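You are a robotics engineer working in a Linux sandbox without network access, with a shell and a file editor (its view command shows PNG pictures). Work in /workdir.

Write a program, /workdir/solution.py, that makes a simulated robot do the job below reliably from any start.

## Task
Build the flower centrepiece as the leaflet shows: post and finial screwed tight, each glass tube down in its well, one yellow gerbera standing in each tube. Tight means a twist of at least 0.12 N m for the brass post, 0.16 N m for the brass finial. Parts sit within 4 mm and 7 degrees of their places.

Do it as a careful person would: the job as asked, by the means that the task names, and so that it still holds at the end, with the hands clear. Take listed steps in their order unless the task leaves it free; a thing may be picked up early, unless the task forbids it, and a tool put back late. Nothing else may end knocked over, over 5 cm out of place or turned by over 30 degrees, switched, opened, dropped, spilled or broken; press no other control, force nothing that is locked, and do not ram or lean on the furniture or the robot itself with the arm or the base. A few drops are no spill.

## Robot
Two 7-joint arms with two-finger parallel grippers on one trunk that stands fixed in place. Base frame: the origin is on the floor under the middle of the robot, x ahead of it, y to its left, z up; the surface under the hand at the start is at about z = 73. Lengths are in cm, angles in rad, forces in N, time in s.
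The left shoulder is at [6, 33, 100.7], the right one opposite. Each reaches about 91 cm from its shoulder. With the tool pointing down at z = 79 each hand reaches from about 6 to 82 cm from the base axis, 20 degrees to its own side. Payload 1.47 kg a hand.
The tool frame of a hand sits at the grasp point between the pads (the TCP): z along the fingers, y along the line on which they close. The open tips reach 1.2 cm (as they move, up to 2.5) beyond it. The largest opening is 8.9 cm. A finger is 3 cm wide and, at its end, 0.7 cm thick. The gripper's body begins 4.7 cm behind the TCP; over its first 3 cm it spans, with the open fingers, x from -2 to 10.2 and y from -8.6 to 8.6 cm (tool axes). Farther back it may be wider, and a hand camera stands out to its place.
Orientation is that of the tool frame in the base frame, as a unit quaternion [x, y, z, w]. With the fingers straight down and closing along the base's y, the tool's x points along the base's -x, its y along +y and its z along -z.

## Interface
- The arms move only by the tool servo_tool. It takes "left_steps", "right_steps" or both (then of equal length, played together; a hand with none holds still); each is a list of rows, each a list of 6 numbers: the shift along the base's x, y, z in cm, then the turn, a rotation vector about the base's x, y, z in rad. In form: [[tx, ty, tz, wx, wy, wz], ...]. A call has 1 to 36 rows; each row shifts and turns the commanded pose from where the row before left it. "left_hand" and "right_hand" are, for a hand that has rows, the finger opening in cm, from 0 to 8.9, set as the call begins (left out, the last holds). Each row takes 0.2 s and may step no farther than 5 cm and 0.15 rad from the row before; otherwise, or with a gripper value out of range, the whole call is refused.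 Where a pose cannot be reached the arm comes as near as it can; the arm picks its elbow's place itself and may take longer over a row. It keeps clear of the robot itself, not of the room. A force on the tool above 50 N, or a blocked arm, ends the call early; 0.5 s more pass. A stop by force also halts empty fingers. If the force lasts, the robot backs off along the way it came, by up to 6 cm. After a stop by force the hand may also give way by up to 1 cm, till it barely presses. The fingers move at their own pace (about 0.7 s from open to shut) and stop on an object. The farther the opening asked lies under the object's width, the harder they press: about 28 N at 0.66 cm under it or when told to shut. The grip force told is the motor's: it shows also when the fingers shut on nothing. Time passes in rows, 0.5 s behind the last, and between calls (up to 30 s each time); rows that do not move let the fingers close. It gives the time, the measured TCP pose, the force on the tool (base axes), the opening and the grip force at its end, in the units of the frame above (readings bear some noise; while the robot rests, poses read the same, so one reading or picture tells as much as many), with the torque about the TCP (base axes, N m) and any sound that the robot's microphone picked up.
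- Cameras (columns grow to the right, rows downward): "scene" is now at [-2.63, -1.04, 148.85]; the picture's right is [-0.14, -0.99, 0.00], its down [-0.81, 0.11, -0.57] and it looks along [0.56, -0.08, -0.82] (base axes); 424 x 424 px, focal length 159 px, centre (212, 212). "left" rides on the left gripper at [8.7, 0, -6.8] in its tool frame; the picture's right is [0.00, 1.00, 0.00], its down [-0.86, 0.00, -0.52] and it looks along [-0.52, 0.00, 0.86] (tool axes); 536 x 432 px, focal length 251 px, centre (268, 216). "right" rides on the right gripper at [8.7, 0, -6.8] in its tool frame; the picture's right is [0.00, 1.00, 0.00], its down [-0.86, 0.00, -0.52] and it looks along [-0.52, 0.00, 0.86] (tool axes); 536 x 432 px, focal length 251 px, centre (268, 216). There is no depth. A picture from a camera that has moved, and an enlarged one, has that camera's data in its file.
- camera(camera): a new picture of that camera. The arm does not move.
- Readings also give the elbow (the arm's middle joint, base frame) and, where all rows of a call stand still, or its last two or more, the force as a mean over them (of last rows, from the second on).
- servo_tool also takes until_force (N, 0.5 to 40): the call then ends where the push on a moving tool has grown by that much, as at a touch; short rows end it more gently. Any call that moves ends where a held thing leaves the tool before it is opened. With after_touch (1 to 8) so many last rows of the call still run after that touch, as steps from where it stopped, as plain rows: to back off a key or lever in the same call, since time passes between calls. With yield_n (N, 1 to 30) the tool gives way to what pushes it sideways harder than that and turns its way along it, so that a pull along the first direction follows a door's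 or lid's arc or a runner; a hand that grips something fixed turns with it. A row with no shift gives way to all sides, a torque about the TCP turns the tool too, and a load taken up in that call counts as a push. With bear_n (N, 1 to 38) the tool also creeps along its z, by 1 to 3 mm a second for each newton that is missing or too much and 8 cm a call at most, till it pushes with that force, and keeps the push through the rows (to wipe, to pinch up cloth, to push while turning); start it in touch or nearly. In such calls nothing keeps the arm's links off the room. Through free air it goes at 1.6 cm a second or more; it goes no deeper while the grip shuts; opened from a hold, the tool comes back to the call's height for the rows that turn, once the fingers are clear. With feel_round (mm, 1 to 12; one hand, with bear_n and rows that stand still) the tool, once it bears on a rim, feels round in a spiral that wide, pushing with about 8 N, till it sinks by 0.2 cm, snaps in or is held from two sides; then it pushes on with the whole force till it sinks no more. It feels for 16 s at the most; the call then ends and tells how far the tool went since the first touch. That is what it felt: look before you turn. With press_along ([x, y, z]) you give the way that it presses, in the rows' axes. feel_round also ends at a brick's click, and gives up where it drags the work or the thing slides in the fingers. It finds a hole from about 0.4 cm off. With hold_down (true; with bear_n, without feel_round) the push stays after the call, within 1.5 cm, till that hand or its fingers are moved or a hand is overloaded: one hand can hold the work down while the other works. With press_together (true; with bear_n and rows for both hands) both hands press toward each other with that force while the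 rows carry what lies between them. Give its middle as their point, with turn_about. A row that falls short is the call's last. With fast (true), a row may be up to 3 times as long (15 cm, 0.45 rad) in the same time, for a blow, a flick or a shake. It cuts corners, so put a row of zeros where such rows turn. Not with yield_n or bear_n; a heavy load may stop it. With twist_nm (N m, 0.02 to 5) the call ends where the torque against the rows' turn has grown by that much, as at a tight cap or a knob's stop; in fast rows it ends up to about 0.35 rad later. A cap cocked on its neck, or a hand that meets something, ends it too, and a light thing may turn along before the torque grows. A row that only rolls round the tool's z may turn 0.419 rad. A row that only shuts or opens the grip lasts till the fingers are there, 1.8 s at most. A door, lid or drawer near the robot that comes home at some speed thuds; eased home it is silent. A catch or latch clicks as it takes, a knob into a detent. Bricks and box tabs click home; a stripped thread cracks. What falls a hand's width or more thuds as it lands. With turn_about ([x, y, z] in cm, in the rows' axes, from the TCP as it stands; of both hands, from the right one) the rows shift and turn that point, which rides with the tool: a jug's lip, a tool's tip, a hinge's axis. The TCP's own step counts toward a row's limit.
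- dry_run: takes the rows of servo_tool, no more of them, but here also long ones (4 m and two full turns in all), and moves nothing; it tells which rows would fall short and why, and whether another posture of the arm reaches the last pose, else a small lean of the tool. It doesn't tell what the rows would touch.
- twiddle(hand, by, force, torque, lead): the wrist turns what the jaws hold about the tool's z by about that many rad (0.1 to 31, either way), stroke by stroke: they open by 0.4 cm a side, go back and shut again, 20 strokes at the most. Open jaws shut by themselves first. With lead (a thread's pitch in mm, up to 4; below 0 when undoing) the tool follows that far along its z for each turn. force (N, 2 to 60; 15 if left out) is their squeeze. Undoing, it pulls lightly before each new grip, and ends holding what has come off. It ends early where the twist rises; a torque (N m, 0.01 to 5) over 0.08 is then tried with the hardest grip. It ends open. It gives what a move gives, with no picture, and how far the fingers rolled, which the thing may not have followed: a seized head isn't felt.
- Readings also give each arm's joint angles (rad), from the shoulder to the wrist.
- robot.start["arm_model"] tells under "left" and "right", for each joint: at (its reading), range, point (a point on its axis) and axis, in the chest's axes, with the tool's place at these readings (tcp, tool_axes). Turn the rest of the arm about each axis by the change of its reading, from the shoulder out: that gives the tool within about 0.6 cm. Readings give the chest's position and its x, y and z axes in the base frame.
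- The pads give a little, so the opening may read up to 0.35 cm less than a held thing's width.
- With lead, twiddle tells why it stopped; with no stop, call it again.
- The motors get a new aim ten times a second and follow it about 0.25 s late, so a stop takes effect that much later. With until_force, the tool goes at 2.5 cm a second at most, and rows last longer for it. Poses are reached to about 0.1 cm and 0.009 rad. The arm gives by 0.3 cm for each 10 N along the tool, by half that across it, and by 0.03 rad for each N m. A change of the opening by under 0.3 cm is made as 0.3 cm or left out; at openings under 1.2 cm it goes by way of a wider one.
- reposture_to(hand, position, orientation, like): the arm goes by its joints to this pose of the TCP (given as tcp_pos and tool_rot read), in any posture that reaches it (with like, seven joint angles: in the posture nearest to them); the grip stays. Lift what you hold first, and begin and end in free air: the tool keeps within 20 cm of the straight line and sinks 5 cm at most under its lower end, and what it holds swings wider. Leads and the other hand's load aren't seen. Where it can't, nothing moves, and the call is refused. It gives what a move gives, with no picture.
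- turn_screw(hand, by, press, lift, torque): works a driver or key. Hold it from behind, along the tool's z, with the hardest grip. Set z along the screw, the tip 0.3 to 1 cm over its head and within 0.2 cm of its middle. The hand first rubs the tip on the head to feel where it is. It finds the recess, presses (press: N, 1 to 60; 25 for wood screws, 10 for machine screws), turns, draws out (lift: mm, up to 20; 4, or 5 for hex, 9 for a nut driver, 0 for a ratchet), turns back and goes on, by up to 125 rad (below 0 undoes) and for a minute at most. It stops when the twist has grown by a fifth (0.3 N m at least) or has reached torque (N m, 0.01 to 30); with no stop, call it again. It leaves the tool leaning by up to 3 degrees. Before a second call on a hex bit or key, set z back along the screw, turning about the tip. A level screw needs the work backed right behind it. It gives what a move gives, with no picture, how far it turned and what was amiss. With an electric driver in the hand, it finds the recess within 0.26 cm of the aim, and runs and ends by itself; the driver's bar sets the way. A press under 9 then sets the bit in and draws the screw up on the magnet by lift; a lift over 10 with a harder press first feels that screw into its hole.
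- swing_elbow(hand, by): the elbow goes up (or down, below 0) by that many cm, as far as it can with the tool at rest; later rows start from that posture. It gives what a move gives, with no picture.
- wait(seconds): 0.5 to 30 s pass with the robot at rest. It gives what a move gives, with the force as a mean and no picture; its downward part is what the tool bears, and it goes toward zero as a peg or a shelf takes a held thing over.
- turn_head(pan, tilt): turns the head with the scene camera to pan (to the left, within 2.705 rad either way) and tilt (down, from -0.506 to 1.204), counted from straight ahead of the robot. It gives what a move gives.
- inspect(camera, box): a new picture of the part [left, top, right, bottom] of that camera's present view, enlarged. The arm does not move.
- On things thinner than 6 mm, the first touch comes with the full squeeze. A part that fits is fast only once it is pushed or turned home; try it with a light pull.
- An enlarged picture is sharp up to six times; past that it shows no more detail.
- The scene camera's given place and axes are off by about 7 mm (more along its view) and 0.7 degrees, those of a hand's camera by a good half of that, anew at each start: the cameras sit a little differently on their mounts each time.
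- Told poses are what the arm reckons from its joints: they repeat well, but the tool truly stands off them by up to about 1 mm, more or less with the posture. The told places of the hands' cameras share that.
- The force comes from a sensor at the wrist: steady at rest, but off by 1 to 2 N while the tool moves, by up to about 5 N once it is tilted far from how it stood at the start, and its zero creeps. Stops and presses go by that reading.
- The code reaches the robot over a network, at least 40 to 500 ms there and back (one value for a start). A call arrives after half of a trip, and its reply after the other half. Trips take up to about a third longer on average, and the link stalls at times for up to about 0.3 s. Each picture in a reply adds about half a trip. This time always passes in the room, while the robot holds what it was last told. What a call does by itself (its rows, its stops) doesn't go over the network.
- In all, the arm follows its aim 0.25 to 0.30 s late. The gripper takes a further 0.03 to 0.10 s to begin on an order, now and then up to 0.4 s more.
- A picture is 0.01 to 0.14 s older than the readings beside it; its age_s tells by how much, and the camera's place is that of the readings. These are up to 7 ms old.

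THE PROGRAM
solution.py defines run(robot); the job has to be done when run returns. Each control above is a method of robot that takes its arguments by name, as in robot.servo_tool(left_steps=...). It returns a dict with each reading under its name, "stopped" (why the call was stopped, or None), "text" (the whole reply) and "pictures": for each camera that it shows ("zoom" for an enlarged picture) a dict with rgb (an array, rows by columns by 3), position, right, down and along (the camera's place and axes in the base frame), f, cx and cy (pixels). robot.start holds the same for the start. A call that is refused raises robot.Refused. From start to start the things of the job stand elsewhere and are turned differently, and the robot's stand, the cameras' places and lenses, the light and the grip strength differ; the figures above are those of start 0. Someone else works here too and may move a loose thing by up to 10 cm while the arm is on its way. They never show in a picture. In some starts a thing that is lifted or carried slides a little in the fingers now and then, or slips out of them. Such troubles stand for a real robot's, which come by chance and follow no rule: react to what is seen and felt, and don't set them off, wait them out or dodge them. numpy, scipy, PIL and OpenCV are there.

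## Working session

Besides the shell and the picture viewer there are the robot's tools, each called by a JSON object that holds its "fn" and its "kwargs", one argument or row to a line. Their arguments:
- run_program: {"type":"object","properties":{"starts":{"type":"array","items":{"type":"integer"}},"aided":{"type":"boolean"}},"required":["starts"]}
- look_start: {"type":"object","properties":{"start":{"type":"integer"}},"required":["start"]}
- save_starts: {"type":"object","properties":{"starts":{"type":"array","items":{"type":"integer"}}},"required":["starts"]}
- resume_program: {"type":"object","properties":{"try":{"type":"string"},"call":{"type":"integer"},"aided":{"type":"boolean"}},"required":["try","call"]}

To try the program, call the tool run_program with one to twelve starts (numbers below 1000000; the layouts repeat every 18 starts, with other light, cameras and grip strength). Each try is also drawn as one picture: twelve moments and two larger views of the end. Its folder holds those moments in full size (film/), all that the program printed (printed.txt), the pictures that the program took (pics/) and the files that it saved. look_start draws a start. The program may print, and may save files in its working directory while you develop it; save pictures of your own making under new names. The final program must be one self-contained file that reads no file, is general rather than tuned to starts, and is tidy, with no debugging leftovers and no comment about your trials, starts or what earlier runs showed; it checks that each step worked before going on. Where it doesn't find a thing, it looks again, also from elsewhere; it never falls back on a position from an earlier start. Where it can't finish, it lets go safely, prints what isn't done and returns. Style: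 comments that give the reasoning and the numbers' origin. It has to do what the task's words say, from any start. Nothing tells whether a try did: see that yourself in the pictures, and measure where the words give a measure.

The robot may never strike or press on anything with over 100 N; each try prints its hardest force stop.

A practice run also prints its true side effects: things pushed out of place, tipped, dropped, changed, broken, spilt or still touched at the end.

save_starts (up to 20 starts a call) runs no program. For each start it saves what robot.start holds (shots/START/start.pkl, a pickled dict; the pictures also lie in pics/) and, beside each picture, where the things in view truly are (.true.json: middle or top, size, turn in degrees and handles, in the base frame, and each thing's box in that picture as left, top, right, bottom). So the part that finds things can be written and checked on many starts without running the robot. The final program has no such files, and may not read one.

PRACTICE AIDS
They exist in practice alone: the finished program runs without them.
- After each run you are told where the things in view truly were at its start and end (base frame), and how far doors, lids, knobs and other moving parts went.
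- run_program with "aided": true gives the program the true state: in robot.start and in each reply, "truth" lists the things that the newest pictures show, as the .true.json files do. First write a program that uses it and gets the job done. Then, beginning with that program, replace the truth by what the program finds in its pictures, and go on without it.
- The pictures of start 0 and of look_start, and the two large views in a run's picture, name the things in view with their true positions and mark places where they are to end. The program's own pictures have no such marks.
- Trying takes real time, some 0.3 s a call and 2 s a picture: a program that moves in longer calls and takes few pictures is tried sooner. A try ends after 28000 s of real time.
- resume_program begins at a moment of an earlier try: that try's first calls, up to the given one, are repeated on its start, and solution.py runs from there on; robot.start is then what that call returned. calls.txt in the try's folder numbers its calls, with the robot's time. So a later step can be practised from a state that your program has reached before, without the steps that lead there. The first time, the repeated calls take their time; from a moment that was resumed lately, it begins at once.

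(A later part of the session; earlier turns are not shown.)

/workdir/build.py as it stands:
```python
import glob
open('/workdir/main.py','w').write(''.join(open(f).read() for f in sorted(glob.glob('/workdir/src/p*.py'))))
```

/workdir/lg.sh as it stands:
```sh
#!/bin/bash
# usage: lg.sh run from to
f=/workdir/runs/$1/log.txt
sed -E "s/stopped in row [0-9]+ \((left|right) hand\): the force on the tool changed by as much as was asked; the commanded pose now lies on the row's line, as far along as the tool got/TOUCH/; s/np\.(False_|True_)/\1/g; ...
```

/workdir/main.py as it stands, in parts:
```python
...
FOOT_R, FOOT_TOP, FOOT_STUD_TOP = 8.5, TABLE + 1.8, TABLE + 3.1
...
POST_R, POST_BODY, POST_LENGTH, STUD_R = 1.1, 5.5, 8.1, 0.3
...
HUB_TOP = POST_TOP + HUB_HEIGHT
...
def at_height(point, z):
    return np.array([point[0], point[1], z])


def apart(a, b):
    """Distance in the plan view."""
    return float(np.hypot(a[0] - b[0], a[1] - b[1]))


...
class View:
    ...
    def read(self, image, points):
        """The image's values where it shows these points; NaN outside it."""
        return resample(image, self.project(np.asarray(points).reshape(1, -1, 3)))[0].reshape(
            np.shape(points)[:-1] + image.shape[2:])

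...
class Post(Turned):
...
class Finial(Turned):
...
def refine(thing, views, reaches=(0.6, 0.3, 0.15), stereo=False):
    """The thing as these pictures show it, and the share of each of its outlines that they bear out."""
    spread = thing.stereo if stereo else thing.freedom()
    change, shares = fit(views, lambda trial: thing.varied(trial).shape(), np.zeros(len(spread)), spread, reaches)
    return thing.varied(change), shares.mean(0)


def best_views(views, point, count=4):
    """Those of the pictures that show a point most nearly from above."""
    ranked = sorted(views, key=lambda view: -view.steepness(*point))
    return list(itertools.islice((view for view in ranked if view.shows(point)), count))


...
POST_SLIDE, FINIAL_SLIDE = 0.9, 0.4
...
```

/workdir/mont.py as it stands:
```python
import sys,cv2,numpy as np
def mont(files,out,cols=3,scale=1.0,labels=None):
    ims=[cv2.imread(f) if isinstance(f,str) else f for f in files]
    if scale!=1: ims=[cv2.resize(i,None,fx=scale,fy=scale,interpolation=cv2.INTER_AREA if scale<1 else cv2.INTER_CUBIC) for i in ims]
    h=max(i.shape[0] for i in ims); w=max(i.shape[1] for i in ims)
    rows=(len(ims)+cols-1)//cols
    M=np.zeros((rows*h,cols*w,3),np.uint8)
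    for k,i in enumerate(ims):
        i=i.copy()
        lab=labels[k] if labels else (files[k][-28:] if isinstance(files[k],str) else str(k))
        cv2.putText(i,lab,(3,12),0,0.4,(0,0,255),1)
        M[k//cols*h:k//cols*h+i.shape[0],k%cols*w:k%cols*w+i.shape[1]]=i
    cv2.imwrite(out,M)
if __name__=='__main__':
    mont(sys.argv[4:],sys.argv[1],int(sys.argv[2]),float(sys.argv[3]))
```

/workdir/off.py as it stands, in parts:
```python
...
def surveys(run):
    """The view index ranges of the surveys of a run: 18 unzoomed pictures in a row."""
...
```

```bash
cd /workdir; for s in 44 55 58 60 63; do echo == $s; W=260 ./lg.sh 042_start$s | grep -E "twiddle|wrench|STEP (post tight|finial tight|tube 1)" | grep -v "twiddle:" | head -20; done
```

```text
== 44
#238 v46 STEP post tight 
#247 v47 twiddle 31.0 0.06 None 18.675 [ 58.48 -15.86 80.2 -170.48 0.07 -0.58] 
#248 v47 twiddle 31.0 0.06 the twist at the wrist rose to the torque asked for 5.393 [ 58.39 -15.84 80.12 -103.9 -0.32 -0.04] 
#287 v47 wrench [0.11 0.09 0.13 0.12 0.19 0.21 0.17 0.24 0.24 0.22 0.17 0.1 0.14 0.16 0.23 0.2 0.21 0.17] [ 0.4 1.8 -0.2] 
#350 v56 STEP finial tight 
#360 v57 twiddle 31.0 0.06 None 18.675 [ 58.38 -15.86 85.23 -169.9 0.41 -0.61] 
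#361 v57 twiddle 31.0 0.06 None 15.708 [ 58.45 -15.84 85.07 -170.36 -0.39 -0.54] 
#362 v57 twiddle 31.0 0.06 the twist at the wrist rose to the torque asked for 3.176 [ 58.31 -15.84 85.06 -5.05 -0.26 0.68] 
#374 v59 twiddle -1.5 0.3 None -1.501 [ 58.39 -15.85 85.15 86.03 0.16 0.01] 
#402 v63 twiddle 31.0 0.06 the twist at the wrist rose to the torque asked for 1.1 [ 58.39 -15.86 85.5 -67.32 -0.16 0.03] 
#452 v65 wrench [0.07 0.07 0.07 0.1 0.1 0.11 0.11 0.11 0.13 0.17 0.21 0.22 0.26 0.22 0.19 0.21 0.18 0.13] [ 1.1 -0.3 -0.1] 
#457 v66 STEP tube 1 
#600 v102 STEP tube 1 
== 55
#202 v42 STEP post tight 
#213 v43 twiddle 31.0 0.06 None 18.5 [ 45.49 -7.85 79.98 -160.55 -0.92 0.04] 
#214 v43 twiddle 31.0 0.06 the twist at the wrist rose to the torque asked for 5.568 [ 45.52 -7.89 79.88 -107.09 -0.51 0.66] 
#252 v43 wrench [0.08 0.08 0.13 0.19 0.18 0.16 0.23 0.21 0.17 0.15 0.21 0.24 0.29 0.22 0.2 0.17 0.13 0.18] [1.2 2.4 0.4] 
#321 v52 STEP finial tight 
#329 v53 twiddle 31.0 0.06 None 17.802 [ 45.55 -7.83 85.29 -119.74 0.62 0.83] 
#330 v53 twiddle 31.0 0.06 None 15.708 [ 45.55 -7.8 85.09 -120. 0.24 0.65] 
#331 v53 twiddle 31.0 0.06 the twist at the wrist rose to the torque asked for 3.595 [45.52 -7.85 85.09 59.08 -0.66 -0.94] 
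#382 v55 wrench [0.04 0.05 0.04 0.08 0.07 0.09 0.13 0.15 0.18 0.2 0.22 0.28 0.21 0.32 0.26 0.24 0.23 0.21] [ 1.1 -0.9 0. ] 
#387 v56 STEP tube 1 
== 58
#191 v40 STEP post tight 
#200 v41 twiddle 31.0 0.06 None 17.977 [ 48.38 -12.71 79.97 -130.1 -0.06 0.41] 
#201 v41 twiddle 31.0 0.06 the twist at the wrist rose to the torque asked for 6.056 [ 48.37 -12.7 79.89 -103.65 0.35 0.45] 
#232 v41 wrench [0.12 0.15 0.16 0.16 0.17 0.21 0.23 0.21 0.18 0.16 0.3 0.24 0.27 0.29] [ 0. 1.6 -0.2] 
#299 v50 STEP finial tight 
#309 v51 twiddle 31.0 0.06 None 17.802 [ 48.35 -12.72 85.29 -120. 0.13 0.45] 
#310 v51 twiddle 31.0 0.06 None 15.708 [ 48.35 -12.74 85.11 -120.25 0.2 -0.11] 
#311 v51 twiddle 31.0 0.06 the twist at the wrist rose to the torque asked for 4.468 [ 48.35 -12.75 85.08 28.38 -0.56 0.14] 
#353 v53 wrench [0.06 0.06 0.07 0.08 0.11 0.13 0.16 0.18 0.21 0.27 0.28 0.38 0.32] [-0.5 -0.6 0.2] 
#358 v54 STEP tube 1 
== 60
#158 v37 STEP post tight 
#167 v38 twiddle 31.0 0.06 None 17.802 [ 50.38 -9.08 80.17 -120.41 -0.43 -0.28] 
#168 v38 twiddle 31.0 0.06 the twist at the wrist rose to the torque asked for 6.929 [50.33 -9.08 80.15 78.07 -0.41 0.04] 
#206 v38 wrench [0.16 0.13 0.1 0.09 0.07 0.14 0.15 0.18 0.19 0.18 0.15 0.12 0.11 0.07 0.06 0.11 0.13 0.16] [1.6 1.1 0. ] 
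#273 v47 STEP finial tight 
#281 v48 twiddle 31.0 0.06 None 17.977 [ 50.31 -9.06 85.43 -130.2 -0.23 0.86] 
#282 v48 twiddle 31.0 0.06 None 15.708 [ 50.33 -9.05 85.28 -130.46 0.19 0.42] 
#283 v48 twiddle 31.0 0.06 the twist at the wrist rose to the torque asked for 3.613 [50.31 -9.07 85.3 57.9 -0.08 -0.61] 
#335 v50 wrench [0.08 0.07 0.08 0.09 0.11 0.15 0.14 0.11 0.11 0.1 0.04 0.12 0.12 0.17 0.2 0.21 0.17 0.14] [ 1.1 -0.2 -0.1] 
#347 v51 twiddle 31.0 0.06 the twist at the wrist rose to the torque asked for 0.017 [50.34 -9.06 85.52 0.46 0.23 0.11] 
#360 v53 twiddle -1.5 0.3 None -1.501 [50.33 -9.07 85.07 86.19 0.08 0.08] 
#391 v57 twiddle 31.0 0.06 the twist at the wrist rose to the torque asked for 0.716 [50.39 -9.07 85.47 7.91 0.21 -0.24] 
#404 v59 twiddle -1.5 0.3 None -1.501 [50.25 -9.08 85.11 85.95 -0.4 -0.1 ] 
#435 v63 twiddle 31.0 0.06 the twist at the wrist rose to the torque asked for 0.716 [50.33 -9.1 85.39 6.07 -0.01 -0.23] 
#487 v65 wrench [0.09 0.12 0.12 0.12 0.15 0.13 0.18 0.16 0.23 0.14 0.14 0.09 0.11 0.04 0.14 0.18 0.19 0.17] [ 0.4 -0.2 -0.4] 
#566 v88 STEP finial tight 
#574 v89 twiddle 31.0 0.06 the twist at the wrist rose to the torque asked for 0.0 [50.33 -9.08 85.5 0. 0. 0.11] 
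#586 v91 twiddle -1.5 0.3 None -1.501 [50.35 -9.09 85.12 85.79 -0.08 -0.08] 
#616 v95 twiddle 31.0 0.06 the twist at the wrist rose to the torque asked for 0.716 [50.36 -9.1 85.45 5.84 -0.33 0.36] 
#631 v97 twiddle -1.5 0.3 None -1.501 [50.35 -9.08 85.11 85.63 -0.15 -0.33] 
== 63
#191 v40 STEP post tight 
#200 v41 twiddle 31.0 0.06 None 17.977 [ 52.5 -12.62 80.01 -130.46 -0.83 0.38] 
#201 v41 twiddle 31.0 0.06 the twist at the wrist rose to the torque asked for 6.074 [ 52.47 -12.67 80.01 -104.22 -0.58 0.74] 
#240 v41 wrench [0.1 0.1 0.19 0.17 0.16 0.18 0.21 0.27 0.25 0.17 0.16 0.16 0.11 0.22 0.25 0.25 0.22 0.19] [ 2.3 1.7 -0.3] 
#307 v50 STEP finial tight 
#317 v51 twiddle 31.0 0.06 None 17.802 [ 52.44 -12.7 85.36 -120.77 0.37 0.19] 
#318 v51 twiddle 31.0 0.06 None 15.708 [ 52.44 -12.67 85.26 -120.92 -0.24 -0.65] 
#319 v51 twiddle 31.0 0.06 the twist at the wrist rose to the torque asked for 4.032 [ 52.48 -12.66 85.27 60.92 -0.4 0.9 ] 
#368 v53 wrench [0.05 0.07 0.1 0.1 0.11 0.19 0.18 0.21 0.26 0.22 0.2 0.2 0.19 0.17 0.14 0.14 0.13 0.12] [-0.4 -0.5 -0.1] 
#373 v54 STEP tube 1 
```

```bash
cd /workdir; W=230 ./lg.sh 047_start60 | grep " Y" | head -30; W=200 ./lg.sh 043_start60 | grep " Y" | head -40
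```

```text
#281 v1 Y post -139.0 holder 137.0 finial -121.0 foot -8.0 
#283 v1 Y tw 31 7 0.04 None 12.723 [50.34 -9.07 85.38 -7.8 -0.16 0.68] post -139.0 holder 137.0 finial -130.0 foot -8.0 
#285 v1 Y tw 31 7 0.04 None 17.802 [ 50.33 -9.08 85.12 -128.05 -0.56 -0.11] post -139.0 holder 137.0 finial -72.0 foot -8.0 
#287 v1 Y tw 31 7 0.04 the twist at the wrist rose to the torque asked for 6.336 [50.35 -9.05 84.99 11.37 0.3 0.66] post -139.0 holder 137.0 finial -114.0 foot -8.0 
#297 v2 Y tw -1.5 10 0.3 None -1.501 [50.34 -9.1 85.32 85.54 0.08 0.08] post -139.0 holder 137.0 finial -28.0 foot -8.0 
#299 v2 Y tw 5 7 0.04 the twist at the wrist rose to the torque asked for 1.1 [50.39 -9.08 85.31 -0.23 0.11 0.11] post -139.0 holder 137.0 finial -115.0 foot -8.0 
#301 v2 Y tw 3 7 0.04 the twist at the wrist rose to the torque asked for 0.0 [50.4 -9.07 85.32 -0.92 0.11 0.12] post -139.0 holder 137.0 finial -117.0 foot -8.0 
#311 v3 Y tw -1.5 10 0.3 None -1.501 [50.34 -9.07 85.35 86.11 0.08 0.08] post -139.0 holder 137.0 finial -30.0 foot -8.0 
#313 v3 Y tw 5 5 0.03 the twist at the wrist rose to the torque asked for 0.75 [ 50.34 -9.08 85.35 103.32 -0.16 0.02] post -139.0 holder 137.0 finial -73.0 foot -8.0 
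#315 v3 Y tw 3 5 0.03 the twist at the wrist rose to the torque asked for 0.559 [50.33 -9. 85.35 96.49 -0.09 -0.08] post -139.0 holder 137.0 finial -111.0 foot -8.0 
#328 v4 Y tw -1.5 10 0.3 None -1.501 [50.33 -9.05 85.26 85.7 0. -0. ] post -139.0 holder 137.0 finial -25.0 foot -8.0 
#330 v4 Y tw 5 5 0.04 the twist at the wrist rose to the torque asked for 1.466 [50.34 -9.05 85.24 -2.41 0. -0. ] post -139.0 holder 137.0 finial -114.0 foot -8.0 
#332 v4 Y tw 3 5 0.04 the twist at the wrist rose to the torque asked for 0.0 [50.33 -9.05 85.26 -2.86 0. -0. ] post -139.0 holder 137.0 finial -115.0 foot -8.0 
#345 v5 Y tw -1.5 10 0.3 None -1.501 [50.32 -9.04 85.34 85.7 -0.16 -0.01] post -139.0 holder 137.0 finial -29.0 foot -8.0 
#347 v5 Y tw 5 9 0.04 the twist at the wrist rose to the torque asked for 1.1 [50.32 -9.04 85.32 0.34 -0.11 0. ] post -139.0 holder 137.0 finial -115.0 foot -8.0 
#349 v5 Y tw 3 9 0.04 the twist at the wrist rose to the torque asked for 0.0 [50.32 -9.04 85.33 -0.57 -0.11 -0. ] post -139.0 holder 137.0 finial -117.0 foot -8.0 
#359 v6 Y tw -1.5 10 0.3 None -1.501 [50.34 -9.07 85.29 86.19 0.01 -0.16] post -139.0 holder 137.0 finial -31.0 foot -8.0 
#361 v6 Y tw 5 9 0.06 the twist at the wrist rose to the torque asked for 1.449 [50.34 -9.07 85.28 -5.16 0.01 -0.11] post -139.0 holder 137.0 finial -123.0 foot -8.0 
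#363 v6 Y tw 3 9 0.06 the twist at the wrist rose to the torque asked for 0.017 [50.34 -9.07 85.29 -5.96 0.01 -0.11] post -139.0 holder 137.0 finial -125.0 foot -8.0 
#373 v7 Y tw -1.5 10 0.3 None -1.501 [50.33 -9.06 85.34 86.03 0.01 -0.16] post -139.0 holder 137.0 finial -39.0 foot -8.0 
#375 v7 Y tw 5 7 0.03 the twist at the wrist rose to the torque asked for 1.1 [50.33 -9.05 85.33 9.52 -0.01 -0.11] post -139.0 holder 137.0 finial -116.0 foot -8.0 
#377 v7 Y tw 3 7 0.03 the twist at the wrist rose to the torque asked for 0.0 [50.32 -9.05 85.34 9.64 -0.01 -0.11] post -139.0 holder 137.0 finial -117.0 foot -8.0 
#387 v8 Y tw -1.5 10 0.3 None -1.501 [50.34 -9.05 85.32 85.79 0. -0. ] post -139.0 holder 137.0 finial -31.0 foot -8.0 
#389 v8 Y tw 5 7 0.05 the twist at the wrist rose to the torque asked for 1.466 [50.33 -9.04 85.3 -2.98 0. -0.11] post -139.0 holder 137.0 finial -121.0 foot -8.0 
#391 v8 Y tw 3 7 0.05 the twist at the wrist rose to the torque asked for 0.0 [50.33 -9.04 85.31 -3.21 0. -0.11] post -139.0 holder 137.0 finial -122.0 foot -8.0 
#169 v1 Y post -139.0 holder 166.0 finial -91.0 foot -8.0 
#172 v1 Y post -126.0 holder 166.0 finial -91.0 foot -8.0 
#174 v1 Y force 20.0 2.2 
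#177 v1 Y 0.14 [ 0.3 -0.1 -0.3] -102.2 post -128.0 holder 166.0 finial -91.0 foot -8.0 
#180 v1 Y 0.13 [-0.1 -0.1 -0.2] -105.2 post -129.0 holder 166.0 finial -91.0 foot -8.0 
#183 v1 Y 0.09 [-1. -2.3 0.6] -108.3 post -129.0 holder 166.0 finial -91.0 foot -8.0 
#186 v1 Y 0.10 [0.4 0. 0. ] -111.2 post -129.0 holder 166.0 finial -91.0 foot -8.0 
#189 v1 Y 0.02 [-0.5 -0.8 -0.1] -114.1 post -129.0 holder 166.0 finial -91.0 foot -8.0 
#192 v1 Y 0.15 [ 0.2 0.3 -0.1] -117.2 post -129.0 holder 166.0 finial -91.0 foot -8.0 
#195 v1 Y 0.12 [ 0.1 0.3 -0.3] -120.3 post -131.0 holder 166.0 finial -91.0 foot -8.0 
#198 v1 Y 0.15 [ 0.3 0.4 -0.3] -123.0 post -132.0 holder 166.0 finial -91.0 foot -8.0 
#201 v1 Y 0.14 [ 0. 0.2 -0.1] -126.0 post -135.0 holder 166.0 finial -91.0 foot -8.0 
#204 v1 Y 0.18 [-0.8 -0.8 -0.1] -129.2 post -136.0 holder 166.0 finial -91.0 foot -8.0 
#207 v1 Y 0.19 [-2.6 -0.7 0.5] -132.0 post -139.0 holder 166.0 finial -91.0 foot -8.0 
#210 v1 Y 0.16 [-2.2 0.6 0.1] -135.3 post -139.0 holder 166.0 finial -91.0 foot -8.0 
#213 v1 Y 0.15 [-2.9 0.2 0.5] -138.2 post -139.0 holder 166.0 finial -91.0 foot -8.0 
#216 v1 Y 0.12 [-2.8 0.3 0.3] -141.1 post -139.0 holder 166.0 finial -91.0 foot -8.0 
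#219 v1 Y 0.01 [-3. 0.1 0.3] -144.6 post -139.0 holder 166.0 finial -91.0 foot -8.0 
#222 v1 Y 0.08 [-2.4 0.7 -0.2] -147.2 post -139.0 holder 166.0 finial -91.0 foot -8.0 
#225 v1 Y 0.13 [ 0.5 0.5 -0.2] -150.3 post -139.0 holder 166.0 finial -91.0 foot -8.0 
#228 v1 Y 0.14 [-0.9 2.6 -0.1] -153.1 post -139.0 holder 166.0 finial -91.0 foot -8.0 
#231 v1 Y 0.19 [-2.4 1.3 0.8] -156.2 post -139.0 holder 166.0 finial -91.0 foot -8.0 
#234 v1 Y 0.16 [-2.5 1.4 0.8] -159.1 post -139.0 holder 166.0 finial -91.0 foot -8.0 
#236 v1 Y post -139.0 holder 166.0 finial -91.0 foot -8.0 
#238 v1 Y tw t angles: [-0.129, -0.449, -0.049, 2.147, -0.021, 1.442, -0.173]|left_elbow: [-1.89, 32.22, 129.41]|right_tcp_pos: [50.37, -9.05, 79.88]|right_tool_rot: [-0.459, 0.889, 0.002, 0.004]|righ
#240 v1 Y tw t angles: [-0.129, -0.449, -0.049, 2.147, -0.021, 1.442, -0.173]|left_elbow: [-1.89, 32.22, 129.41]|right_tcp_pos: [50.32, -9.05, 79.89]|right_tool_rot: [-0.247, 0.969, 0.004, 0.004]|righ
#245 v1 Y cont 0.09000000000000001 post -139.0 holder 166.0 finial -91.0 foot -8.0 
#250 v1 Y fast 0.1 post -141.0 holder 166.0 finial -91.0 foot -10.0 
```

```bash
cd /workdir; W=200 ./lg.sh 044_start60 | grep " Y" | head -50; W=260 ./lg.sh 046_start60 | grep " Y" | head -20; W=260 ./lg.sh 045_start60 | grep " Y" | head -20
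```

```text
#281 v1 Y post -139.0 holder 137.0 finial -121.0 foot -8.0 
#285 v1 Y post -139.0 holder 137.0 finial -127.0 foot -8.0 
#297 v2 Y force 19.7 2.96 post -139.0 holder 137.0 finial -127.0 foot -8.0 
#300 v2 Y 0.08 [ 0.1 0. -0.2] -3.0 post -139.0 holder 137.0 finial -130.0 foot -8.0 
#303 v2 Y 0.09 [ 0.2 0.1 -0.2] -6.0 post -139.0 holder 137.0 finial -133.0 foot -8.0 
#306 v2 Y 0.09 [ 0.4 -0.1 -0.2] -9.1 post -139.0 holder 137.0 finial -136.0 foot -8.0 
#309 v2 Y 0.12 [ 0.1 -0.1 -0.4] -12.1 post -139.0 holder 136.0 finial -139.0 foot -8.0 
#312 v2 Y 0.13 [ 0.1 0.2 -0.4] -14.9 post -139.0 holder 136.0 finial -142.0 foot -8.0 
#315 v2 Y 0.12 [ 0.2 0. -0.3] -17.9 post -139.0 holder 136.0 finial -142.0 foot -8.0 
#318 v2 Y 0.13 [ 0.1 0.1 -0.2] -20.7 post -139.0 holder 136.0 finial -142.0 foot -8.0 
#321 v2 Y 0.11 [-0.1 0.1 -0.3] -24.0 post -139.0 holder 136.0 finial -143.0 foot -8.0 
#324 v2 Y 0.11 [ 0.3 0.1 -0.2] -26.9 post -139.0 holder 136.0 finial -143.0 foot -8.0 
#327 v2 Y 0.10 [ 0.3 0.1 -0.2] -29.9 post -139.0 holder 136.0 finial -143.0 foot -8.0 
#330 v2 Y 0.08 [-0.1 0. -0.3] -33.0 post -139.0 holder 136.0 finial -143.0 foot -8.0 
#333 v2 Y 0.10 [-0.1 0.3 -0.4] -36.0 post -139.0 holder 136.0 finial -143.0 foot -8.0 
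#336 v2 Y 0.10 [ 0.1 -0.1 -0.4] -39.2 post -139.0 holder 136.0 finial -143.0 foot -8.0 
#339 v2 Y 0.17 [-0.4 0.4 0. ] -41.8 post -139.0 holder 136.0 finial -144.0 foot -8.0 
#342 v2 Y 0.18 [ 0.5 -0.3 -0.2] -44.6 post -139.0 holder 136.0 finial -146.0 foot -8.0 
#345 v2 Y 0.18 [-0.3 0.7 -0.2] -47.8 post -139.0 holder 136.0 finial -147.0 foot -8.0 
#348 v2 Y 0.15 [ 0.3 -0.7 -0.2] -50.9 post -139.0 holder 136.0 finial -148.0 foot -8.0 
#351 v2 Y 0.17 [-1. 1.3 -0.3] -53.9 post -139.0 holder 136.0 finial -148.0 foot -8.0 
#354 v2 Y 0.12 [ 0.3 -0.9 -0.1] -57.1 post -139.0 holder 136.0 finial -148.0 foot -8.0 
#357 v2 Y 0.14 [-0.8 1.4 -0.2] -59.9 post -139.0 holder 136.0 finial -149.0 foot -8.0 
#360 v2 Y 0.09 [-0.5 -2.3 0.1] -63.0 post -139.0 holder 136.0 finial -149.0 foot -8.0 
#363 v2 Y 0.11 [-0.6 -2.5 0.3] -65.7 post -139.0 holder 136.0 finial -149.0 foot -8.0 
#366 v2 Y 0.03 [-1.7 2. -0.1] -68.9 post -139.0 holder 136.0 finial -149.0 foot -8.0 
#369 v2 Y 0.10 [-2.2 -0.1 0.4] -72.0 post -139.0 holder 136.0 finial -149.0 foot -8.0 
#372 v2 Y 0.13 [-0.5 -2.1 0.2] -74.9 post -139.0 holder 136.0 finial -149.0 foot -8.0 
#375 v2 Y 0.19 [-0.9 -2. 0.1] -77.8 post -139.0 holder 136.0 finial -150.0 foot -8.0 
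#377 v2 Y post -139.0 holder 136.0 finial -150.0 foot -8.0 
#389 v3 Y post -139.0 holder 136.0 finial -150.0 foot -8.0 
#391 v3 Y post -135.0 holder 141.0 finial -145.0 foot -8.0 
#403 v4 Y post -135.0 holder 141.0 finial -145.0 foot -8.0 
#405 v4 Y post -49.0 holder -134.0 finial -59.0 foot -8.0 
#414 v5 Y post -49.0 holder -134.0 finial -59.0 foot -8.0 
#416 v5 Y post -119.0 holder 156.0 finial -129.0 foot -8.0 
#284 v1 Y post -139.0 holder 137.0 finial -124.0 foot -8.0 
#302 v2 Y [50.29 -9.07 85.77 30. 0. 0. ] 20.0 3.0 0.16 [ 0.2 0.3 -0.3] -34 post -139.0 holder 137.0 finial -147.0 foot -8.0 
#309 v2 Y [50.29 -9.07 85.42 30. 0. 0. ] 20.1 3.0 0.14 [ 1.2 2. -0.5] -34 post -139.0 holder 136.0 finial -148.0 foot -8.0 
#316 v2 Y [50.29 -9.07 85.07 30. 0. 0. ] 20.7 2.96 0.15 [-0.8 2.3 -0.1] -34 post -139.0 holder 136.0 finial -149.0 foot -8.0 
#323 v2 Y [50.29 -9.07 84.57 30. 0. 0. ] 19.5 2.96 0.14 [ 1.2 2.5 -0.2] -34 post -139.0 holder 136.0 finial -149.0 foot -8.0 
#330 v2 Y [50.29 -9.07 84.57 30. 0. 0. ] 19.4 2.96 0.18 [ 0.7 1.5 -0.1] -34 post -139.0 holder 136.0 finial -150.0 foot -8.0 
#334 v2 Y tw 0.25 the twist at the wrist rose to the torque asked for 0.017 post -139.0 holder 136.0 finial -150.0 foot -8.0 
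#336 v2 Y tw 0.4 None 2.007 post -139.0 holder 136.0 finial -151.0 foot -8.0 
#338 v2 Y tw 1.0 None 2.007 post -139.0 holder 136.0 finial -151.0 foot -8.0 
#284 v1 Y post -139.0 holder 137.0 finial -123.0 foot -8.0 
#301 v2 Y 1.0 36 {'twist_nm': 0.25} 0.16 [ 1.1 -1.2 -0.2] -6 post -139.0 holder 136.0 finial -140.0 foot -8.0 
#307 v2 Y 2.0 30 {'twist_nm': 0.25} -0.12 [ 0.6 -1.2 -0.1] 24 stopped in row 4 (right hand): the torque grew by the amount post -139.0 holder 136.0 finial -140.0 foot -8.0 
#313 v2 Y 2.0 30 {} 0.17 [ 0.1 0.3 -0.2] -30 post -139.0 holder 136.0 finial -148.0 foot -8.0 
#319 v2 Y 4 15 {} 0.19 [-0.6 -1.4 0.3] -30 post -139.0 holder 136.0 finial -149.0 foot -8.0 
#325 v2 Y 4 15 {'twist_nm': 0.25} -0.16 [ 0.4 0.5 -0.2] 15 stopped in row 5 (right hand): the torque grew by the amount post -139.0 holder 136.0 finial -149.0 foot -8.0 
#331 v2 Y 8 8 {} 0.18 [-0.6 -2.4 -0.1] -33 post -139.0 holder 136.0 finial -149.0 foot -8.0 
#337 v2 Y 8 8 {'twist_nm': 0.25} -0.10 [ 0.3 0.1 -0.3] 14 stopped in row 3 (right hand): the torque grew by the amount post -139.0 holder 136.0 finial -149.0 foot -8.0 
#343 v2 Y 8 8 {} 0.16 [ 0.1 -0.6 -0.3] -34 post -139.0 holder 136.0 finial -149.0 foot -8.0 
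#349 v2 Y 14 5 {} 0.01 [-0.8 -1.9 0.4] -40 post -139.0 holder 136.0 finial -150.0 foot -8.0 
#355 v2 Y 14 5 {'twist_nm': 0.25} -0.12 [ 0.3 0.7 -0.3] 10 stopped in row 3 (right hand): the torque grew by the amount post -139.0 holder 136.0 finial -150.0 foot -8.0 
#361 v2 Y 14 5 {} 0.10 [-1.1 -2.1 0.1] -40 post -139.0 holder 136.0 finial -150.0 foot -8.0 
#367 v2 Y 23 3 {} 0.11 [ 0.2 0. -0.2] -39 post -139.0 holder 136.0 finial -151.0 foot -8.0 
#373 v2 Y 23 3 {} 0.14 [-0.7 -2.6 0.3] -39 post -139.0 holder 136.0 finial -152.0 foot -8.0 
```

```bash
cd /workdir; cat off.py; W=200 ./lg.sh 042_start54 | head -70
```

```text
import pickle,glob,sys,time,os
os.system('python3 /workdir/build.py')
from main import *
from mont import mont
np.set_printoptions(precision=3,suppress=True,linewidth=220)
class FA:
    def __init__(s,side): s.side=side; s.mount=np.zeros(6); s.white=np.ones(3,np.float32)
def mkview(d,A):
    v=View.__new__(View); v.__dict__.update(d); v.arm=A[d['side']]; return v
def load(n,cal=True):
    f=sorted(glob.glob(f'/workdir/runs/*_start{n}/survey.pkl'))[-1]; D=pickle.load(open(f,'rb'))
    A={s:FA(s) for s in('left','right')}
    if cal and os.path.exists(f'/workdir/cal/{n}.pkl'):
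        for s,(m,w) in pickle.load(open(f'/workdir/cal/{n}.pkl','rb')).items(): A[s].mount=m; A[s].white=w
    V=[mkview(d,A) for d in D['views']]
    T={}
    for t in D['truth']:
        k=[k for k in('foot','holder','glass','gerbera','post','finial','stand','rest') if k in t['name']]
        if k and not any(np.linalg.norm(np.array(t['centre'])-u['centre'])<.5 for u in T.get(k[0],[])): T.setdefault(k[0],[]).append(t)
    return V,T,A
def starts(): return sorted({int(f.split('_start')[1].split('/')[0]) for f in glob.glob('/workdir/runs/*/survey.pkl')})
def top(img):
    img=np.nan_to_num(np.asarray(img,float))[::-1,::-1]
    if img.ndim==2: img=np.repeat(img[...,None],3,2)
    return np.clip(img,0,255).astype('u1')[:,:,::-1].copy()
def overlay(v,bodies,s=1):
    im=cv2.resize(v.rgb[:,:,::-1].copy(),None,fx=s,fy=s,interpolation=cv2.INTER_CUBIC)
    sm=v.rgb.astype('f')
    for b,c in bodies:
        t=Trace(v,sm,b,c,.2)
        for u,w in t.outline(b):
            u,w=int(round((u+.5)*s-.5)),int(round((w+.5)*s-.5))
            if 0<=u<im.shape[1] and 0<=w<im.shape[0]: im[w,u]=(0,0,255)
    return im
def runviews(run):
    d=sorted(glob.glob(f'/workdir/runs/{run}' if run[-1]=='/' else f'/workdir/runs/{run}*/'))[-1]; D=pickle.load(open(d+'views.pkl','rb'))
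    A={s:FA(s) for s in('left','right')}
    for s,(m,w) in D['cal'].items(): A[s].mount=m; A[s].white=w
    V=[]
    files=[f for f in sorted(glob.glob(d+'pics/*.png'),key=lambda f:int(os.path.basename(f).split('_')[0])) if not os.path.basename(f).startswith('000')]
    if files[-1].endswith('scene.png'): files=files[:-2]
    for m,f in zip(D['views'],files[-len(D['views']):]):
        v=mkview(m,A); v.file=f; V.append(v)
    def get(i):
        v=V[i]
        if not hasattr(v,'rgb'): v.rgb=cv2.imread(v.file)[:,:,::-1].copy()
        return v
    return get,D
def surveys(run):
    """The view index ranges of the surveys of a run: 18 unzoomed pictures in a row."""
    get,D=runviews(run); f=[v['focal'] for v in D['views']]; f0=min(f[:9]); out=[]; i=0
    while i<len(f):
        j=i
        while j<len(f) and f[j]<1.12*f0 and abs(D['views'][j]['pose'][4]-31.1)<0.5 and abs(D['views'][j]['pose'][3]%360)<1 and D['views'][j]['pose'][2]>99 and (j-i)<18: j+=1
        if j-i>=14: out.append((i,j)); i=j
        else: i+=1
    return get,D,out
#81 v23 calibrate right 9 [-0.03 0.05 -0. -0.12 -0. -0.22 0. 0.03 0. -0. -0. ] [0.98 0.96 0.85 0.79 0.84 0.82 0.96 0.83 0.85] 
#97 v27 calibrate left 7 [ 0.04 0.03 0. -0.14 -0. -0.17 0.07 -0.42 0. -0.01 -0.01] [0.9 0.75 0.78 0.94 0.96 0.94 0.89] 
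#97 v27 holder [ 62.42 -38.78 72.9 ] [ 0. -0. 1.] 0.55 [0.97 0.73 0.93 0.9 0.9 ] 
#100 v28 confirm [ 42.02 -30.39 72.97] True 0.83 
#103 v29 confirm [ 36.43 -14.77 72.97] True 0.83 
#106 v30 confirm [33.08 -2.28 72.96] True 0.79 
#109 v31 confirm [62.54 -8.7 72.98] True 0.94 
#112 v32 confirm [ 33.29 -28.61 72.95] True 0.76 
#112 v32 survey [('flower', ([64.4, 15.2, 75.8]), False), ('flower', ([49.4, 24.6, 75.8]), False), ('flower', ([60.2, 22.4, 75.9]), False), ('flower', ([42.8, 19.6, 75.8]), False), ('flower', ([53.6, 
#112 v32 STEP post on the foot 
#116 v33 see post [ 44.1 -35.21 74.1 ] [-0.72 -0.69 0. ] [0.88 0.79] TRUE [41.1, -38.1, 74.1] yaw -136.0 tilt 90 z [73.0, 75.2]
#116 v33 grip post [ 3. 2.85 180. 45. 0. 4.2 0. ] 
#121 v34 see post [ 44.02 -35.24 74.09] [-0.72 -0.7 0. ] [1. 0.85] TRUE [41.1, -38.1, 74.1] yaw -136.0 tilt 90 z [73.0, 75.2]
#126 v34 gripped 2.21 [ 0.02 0.08 -0.02] [-0.4 0.4 0. ] 
#130 v34 set down [-0. 0.02 -0. ] [ 0.1 -0.1 0.9] est [ 44.3 -41.67 77.05] TRUE [44.3, -41.7, 77.1] yaw -21.0 tilt 0 z [73.0, 81.1]
#137 v35 see post [ 44.33 -41.66 73. ] [-0. -0. 1.] [1. 0.25] TRUE [44.3, -41.7, 77.0] yaw -21.0 tilt 0 z [73.0, 81.1]
#137 v35 grip post [3. 2.45 0. 0. 0. 4.2 0. ] 
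#142 v36 see post [ 44.32 -41.67 73. ] [-0. -0. 1.] [0.94 0.67] TRUE [44.3, -41.7, 77.0] yaw -21.0 tilt 0 z [73.0, 81.1]
#147 v36 gripped 2.21 [ 0.01 -0.04 0.03] [-0.1 1.2 0.2] 
#147 v36 feel home [ 44. -42. 108. 0. 0. 0.] 
#152 v37 foot [49.58 -6.34 73. ] 5.9 None [0.94 0.9 0.29 0.92 0.81 0.85] TRUE [49.5, -6.4, 74.5] yaw 6.0 tilt 0 z [73.0, 76.1]
 #153 servo_tool: stopped in row 5 (right hand): the held thing left the tool; the commanded pose is now the measured one
#153 v37 PRINT Setback: the post slipped out of the fingers. 
#216 v55 holder [ 62.43 -38.79 72.93] [0. 0. 1.] 0.56 [0.94 0.82 0.47 0.86 0.85] 
#219 v56 confirm [ 42.05 -30.38 72.94] True 0.84 
#222 v57 confirm [ 36.45 -14.78 72.98] True 0.81 
#225 v58 confirm [62.54 -8.7 72.97] True 0.94 
#228 v59 confirm [ 33.29 -28.61 72.97] True 0.78 
#231 v60 confirm [33.08 -2.27 72.95] True 0.8 
#231 v60 survey [('flower', ([49.4, 24.6, 75.8]), False), ('flower', ([42.8, 19.6, 75.8]), False), ('flower', ([64.3, 15.2, 75.8]), False), ('flower', ([53.6, 17.4, 75.9]), False), ('flower', ([60.2, 
#231 v60 STEP post on the foot 
#231 v60 PRINT Setback: no loose post is to be seen. 
#293 v78 holder [ 62.43 -38.8 72.9 ] [ 0. -0. 1.] 0.54 [0.9 0.89 0.92 0.89 0.83] 
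#296 v79 confirm [ 42.05 -30.35 72.96] True 0.84 
#299 v80 confirm [ 36.43 -14.79 72.96] True 0.82 
#302 v81 confirm [33.08 -2.29 72.97] True 0.8 
#305 v82 confirm [62.53 -8.72 72.97] True 0.94 
#308 v83 confirm [ 33.29 -28.61 72.96] True 0.77 
#308 v83 survey [('flower', ([64.3, 15.2, 75.9]), False), ('flower', ([49.4, 24.7, 75.9]), False), ('flower', ([60.2, 22.5, 75.9]), False), ('flower', ([53.6, 17.5, 75.8]), False), ('flower', ([42.8, 
#308 v83 STEP post on the foot 
#308 v83 PRINT Setback: no loose post is to be seen. 
#370 v101 holder [ 62.43 -38.8 72.9 ] [ 0. -0. 1.] 0.54 [0.93 0.7 0.94 0.89 0.91] 
#373 v102 confirm [ 42.04 -30.38 72.96] True 0.83 
#376 v103 confirm [ 36.43 -14.78 72.98] True 0.83 
#379 v104 confirm [33.08 -2.27 72.96] True 0.8 
#382 v105 confirm [ 33.3 -28.62 72.97] True 0.77 
#385 v106 confirm [62.54 -8.71 72.98] True 0.94 
#385 v106 survey [('flower', ([49.4, 24.7, 75.8]), False), ('flower', ([64.4, 15.2, 75.8]), False), ('flower', ([60.2, 22.5, 75.9]), False), ('flower', ([53.6, 17.5, 75.9]), False), ('flower', ([42.8,
#385 v106 STEP post on the foot 
#385 v106 PRINT Setback: no loose post is to be seen. 
#391 v106 PRINT Not done: post on the foot, post tight, holder on the post, finial on the post, finial tight, tube 1, tube 2, tube 3, tube 4, tube 5, flower 1, flower 2, flower 3, flower 4, flower 5, 
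END fin r37.0 z74.4 y160 t0; pos r0.0 z79.3 y-22 t0; hol r34.9 z73.8 y-13 t0; tub r25.2 z78.0 y-21 t0; tub r15.6 z78.0 y-45 t0; tub r17.0 z78.0 y-2 t0; tub r27.6 z78.0 y176 t0; tub r13.1 z78.0 y16 t0;
```

```bash
cd /workdir; cat > t21.py <<'EOF'
from off import *
import sys
for run in sys.argv[1:]:
    get,D,S=surveys(run)
    foot=D['scene'].foot
    log=open(glob.glob(f'/workdir/runs/{run}*/log.txt')[-1]).read()
    for i,j in S:
        V=[get(k) for k in range(i,j)]
        out=[]
        for part in (Post(at_height(foot.base,FOOT_STUD_TOP-POST_SLIDE)),Post(at_height(foot.base,FOOT_TOP)),Finial(at_height(foot.base,FOOT_TOP+POST_LENGTH-FINIAL_SLIDE)),Finial(at_height(foot.base,HUB_TOP))):
            f,sh=refine(part,best_views(V,part.base))
            out.append('%s d%.2f %s'%(part.name,apart(f.base,part.base),sh.round(2)))
        import re
        step=[l for l in log.split('\n') if ' STEP ' in l and int(re.search(r' v(\d+)',l).group(1))>=j][:1]
        print(run,i,j,' | '.join(out),step[0].split('STEP')[1] if step else '')
EOF
python3 t21.py 042_start54 042_start60 042_start44 042_start61 042_start57 041_start46 040_start46
```

```text
042_start54 0 18 post d0.00 [0. 0.] | post d0.00 [0. 0.] | finial d0.58 [0.09] | finial d0.57 [0.08]  post on the foot 
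042_start54 37 55 post d0.11 [0.81 0.47] | post d0.13 [0.73 0.44] | finial d0.23 [0.15] | finial d0.19 [0.09]  post on the foot 
042_start54 60 78 post d0.09 [0.86 0.44] | post d0.11 [0.65 0.4 ] | finial d0.28 [0.15] | finial d0.33 [0.13]  post on the foot 
042_start54 83 101 post d0.10 [0.87 0.53] | post d0.07 [0.76 0.42] | finial d0.13 [0.14] | finial d0.18 [0.17]  post on the foot 
042_start60 0 18 post d0.74 [0.07 0.16] | post d0.83 [0.08 0.1 ] | finial d0.48 [0.05] | finial d0.27 [0.07]  post on the foot 
042_start60 65 83 post d0.27 [0.37 0.3 ] | post d0.24 [0.4 0.3] | finial d0.24 [0.38] | finial d0.08 [0.67]  finial tight 
042_start44 0 18 post d0.60 [0.08 0.02] | post d0.60 [0.08 0.02] | finial d0.28 [0.08] | finial d0.73 [0.11]  post on the foot 
042_start44 70 88 post d0.06 [0.45 0.31] | post d0.04 [0.44 0.26] | finial d0.04 [0.45] | finial d0.11 [0.74]  tube 1 
042_start44 105 123 post d0.18 [0.45 0.12] | post d0.32 [0.46 0.26] | finial d0.09 [0.44] | finial d0.08 [0.67]  tube 2 
042_start61 0 18 post d0.75 [0.09 0.01] | post d0.76 [0.07 0.03] | finial d0.41 [0.08] | finial d0.55 [0.1]  post on the foot 
042_start61 80 98 post d0.07 [0.47 0.36] | post d0.10 [0.47 0.39] | finial d0.18 [0.47] | finial d0.08 [0.72]  flower 1 
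042_start57 0 18 post d0.77 [0.04 0.16] | post d0.53 [0.   0.15] | finial d0.11 [0.1] | finial d0.49 [0.09]  post on the foot 
042_start57 40 58 post d0.14 [0.68 0.51] | post d0.16 [0.85 0.52] | finial d0.23 [0.13] | finial d0.17 [0.15]  holder on the post 
041_start46 13 31 post d0.15 [0.34 0.46] | post d0.16 [0.3  0.49] | finial d0.45 [0.09] | finial d0.82 [0.08]  finial on the post 
040_start46 11 29 post d0.07 [0.34 0.46] | post d0.10 [0.34 0.51] | finial d0.45 [0.08] | finial d0.83 [0.09]  finial on the post 
040_start46 40 58 post d0.03 [0.3  0.61] | post d0.02 [0.28 0.66] | finial d0.59 [0.09] | finial d0.83 [0.11]  finial on the post 
```

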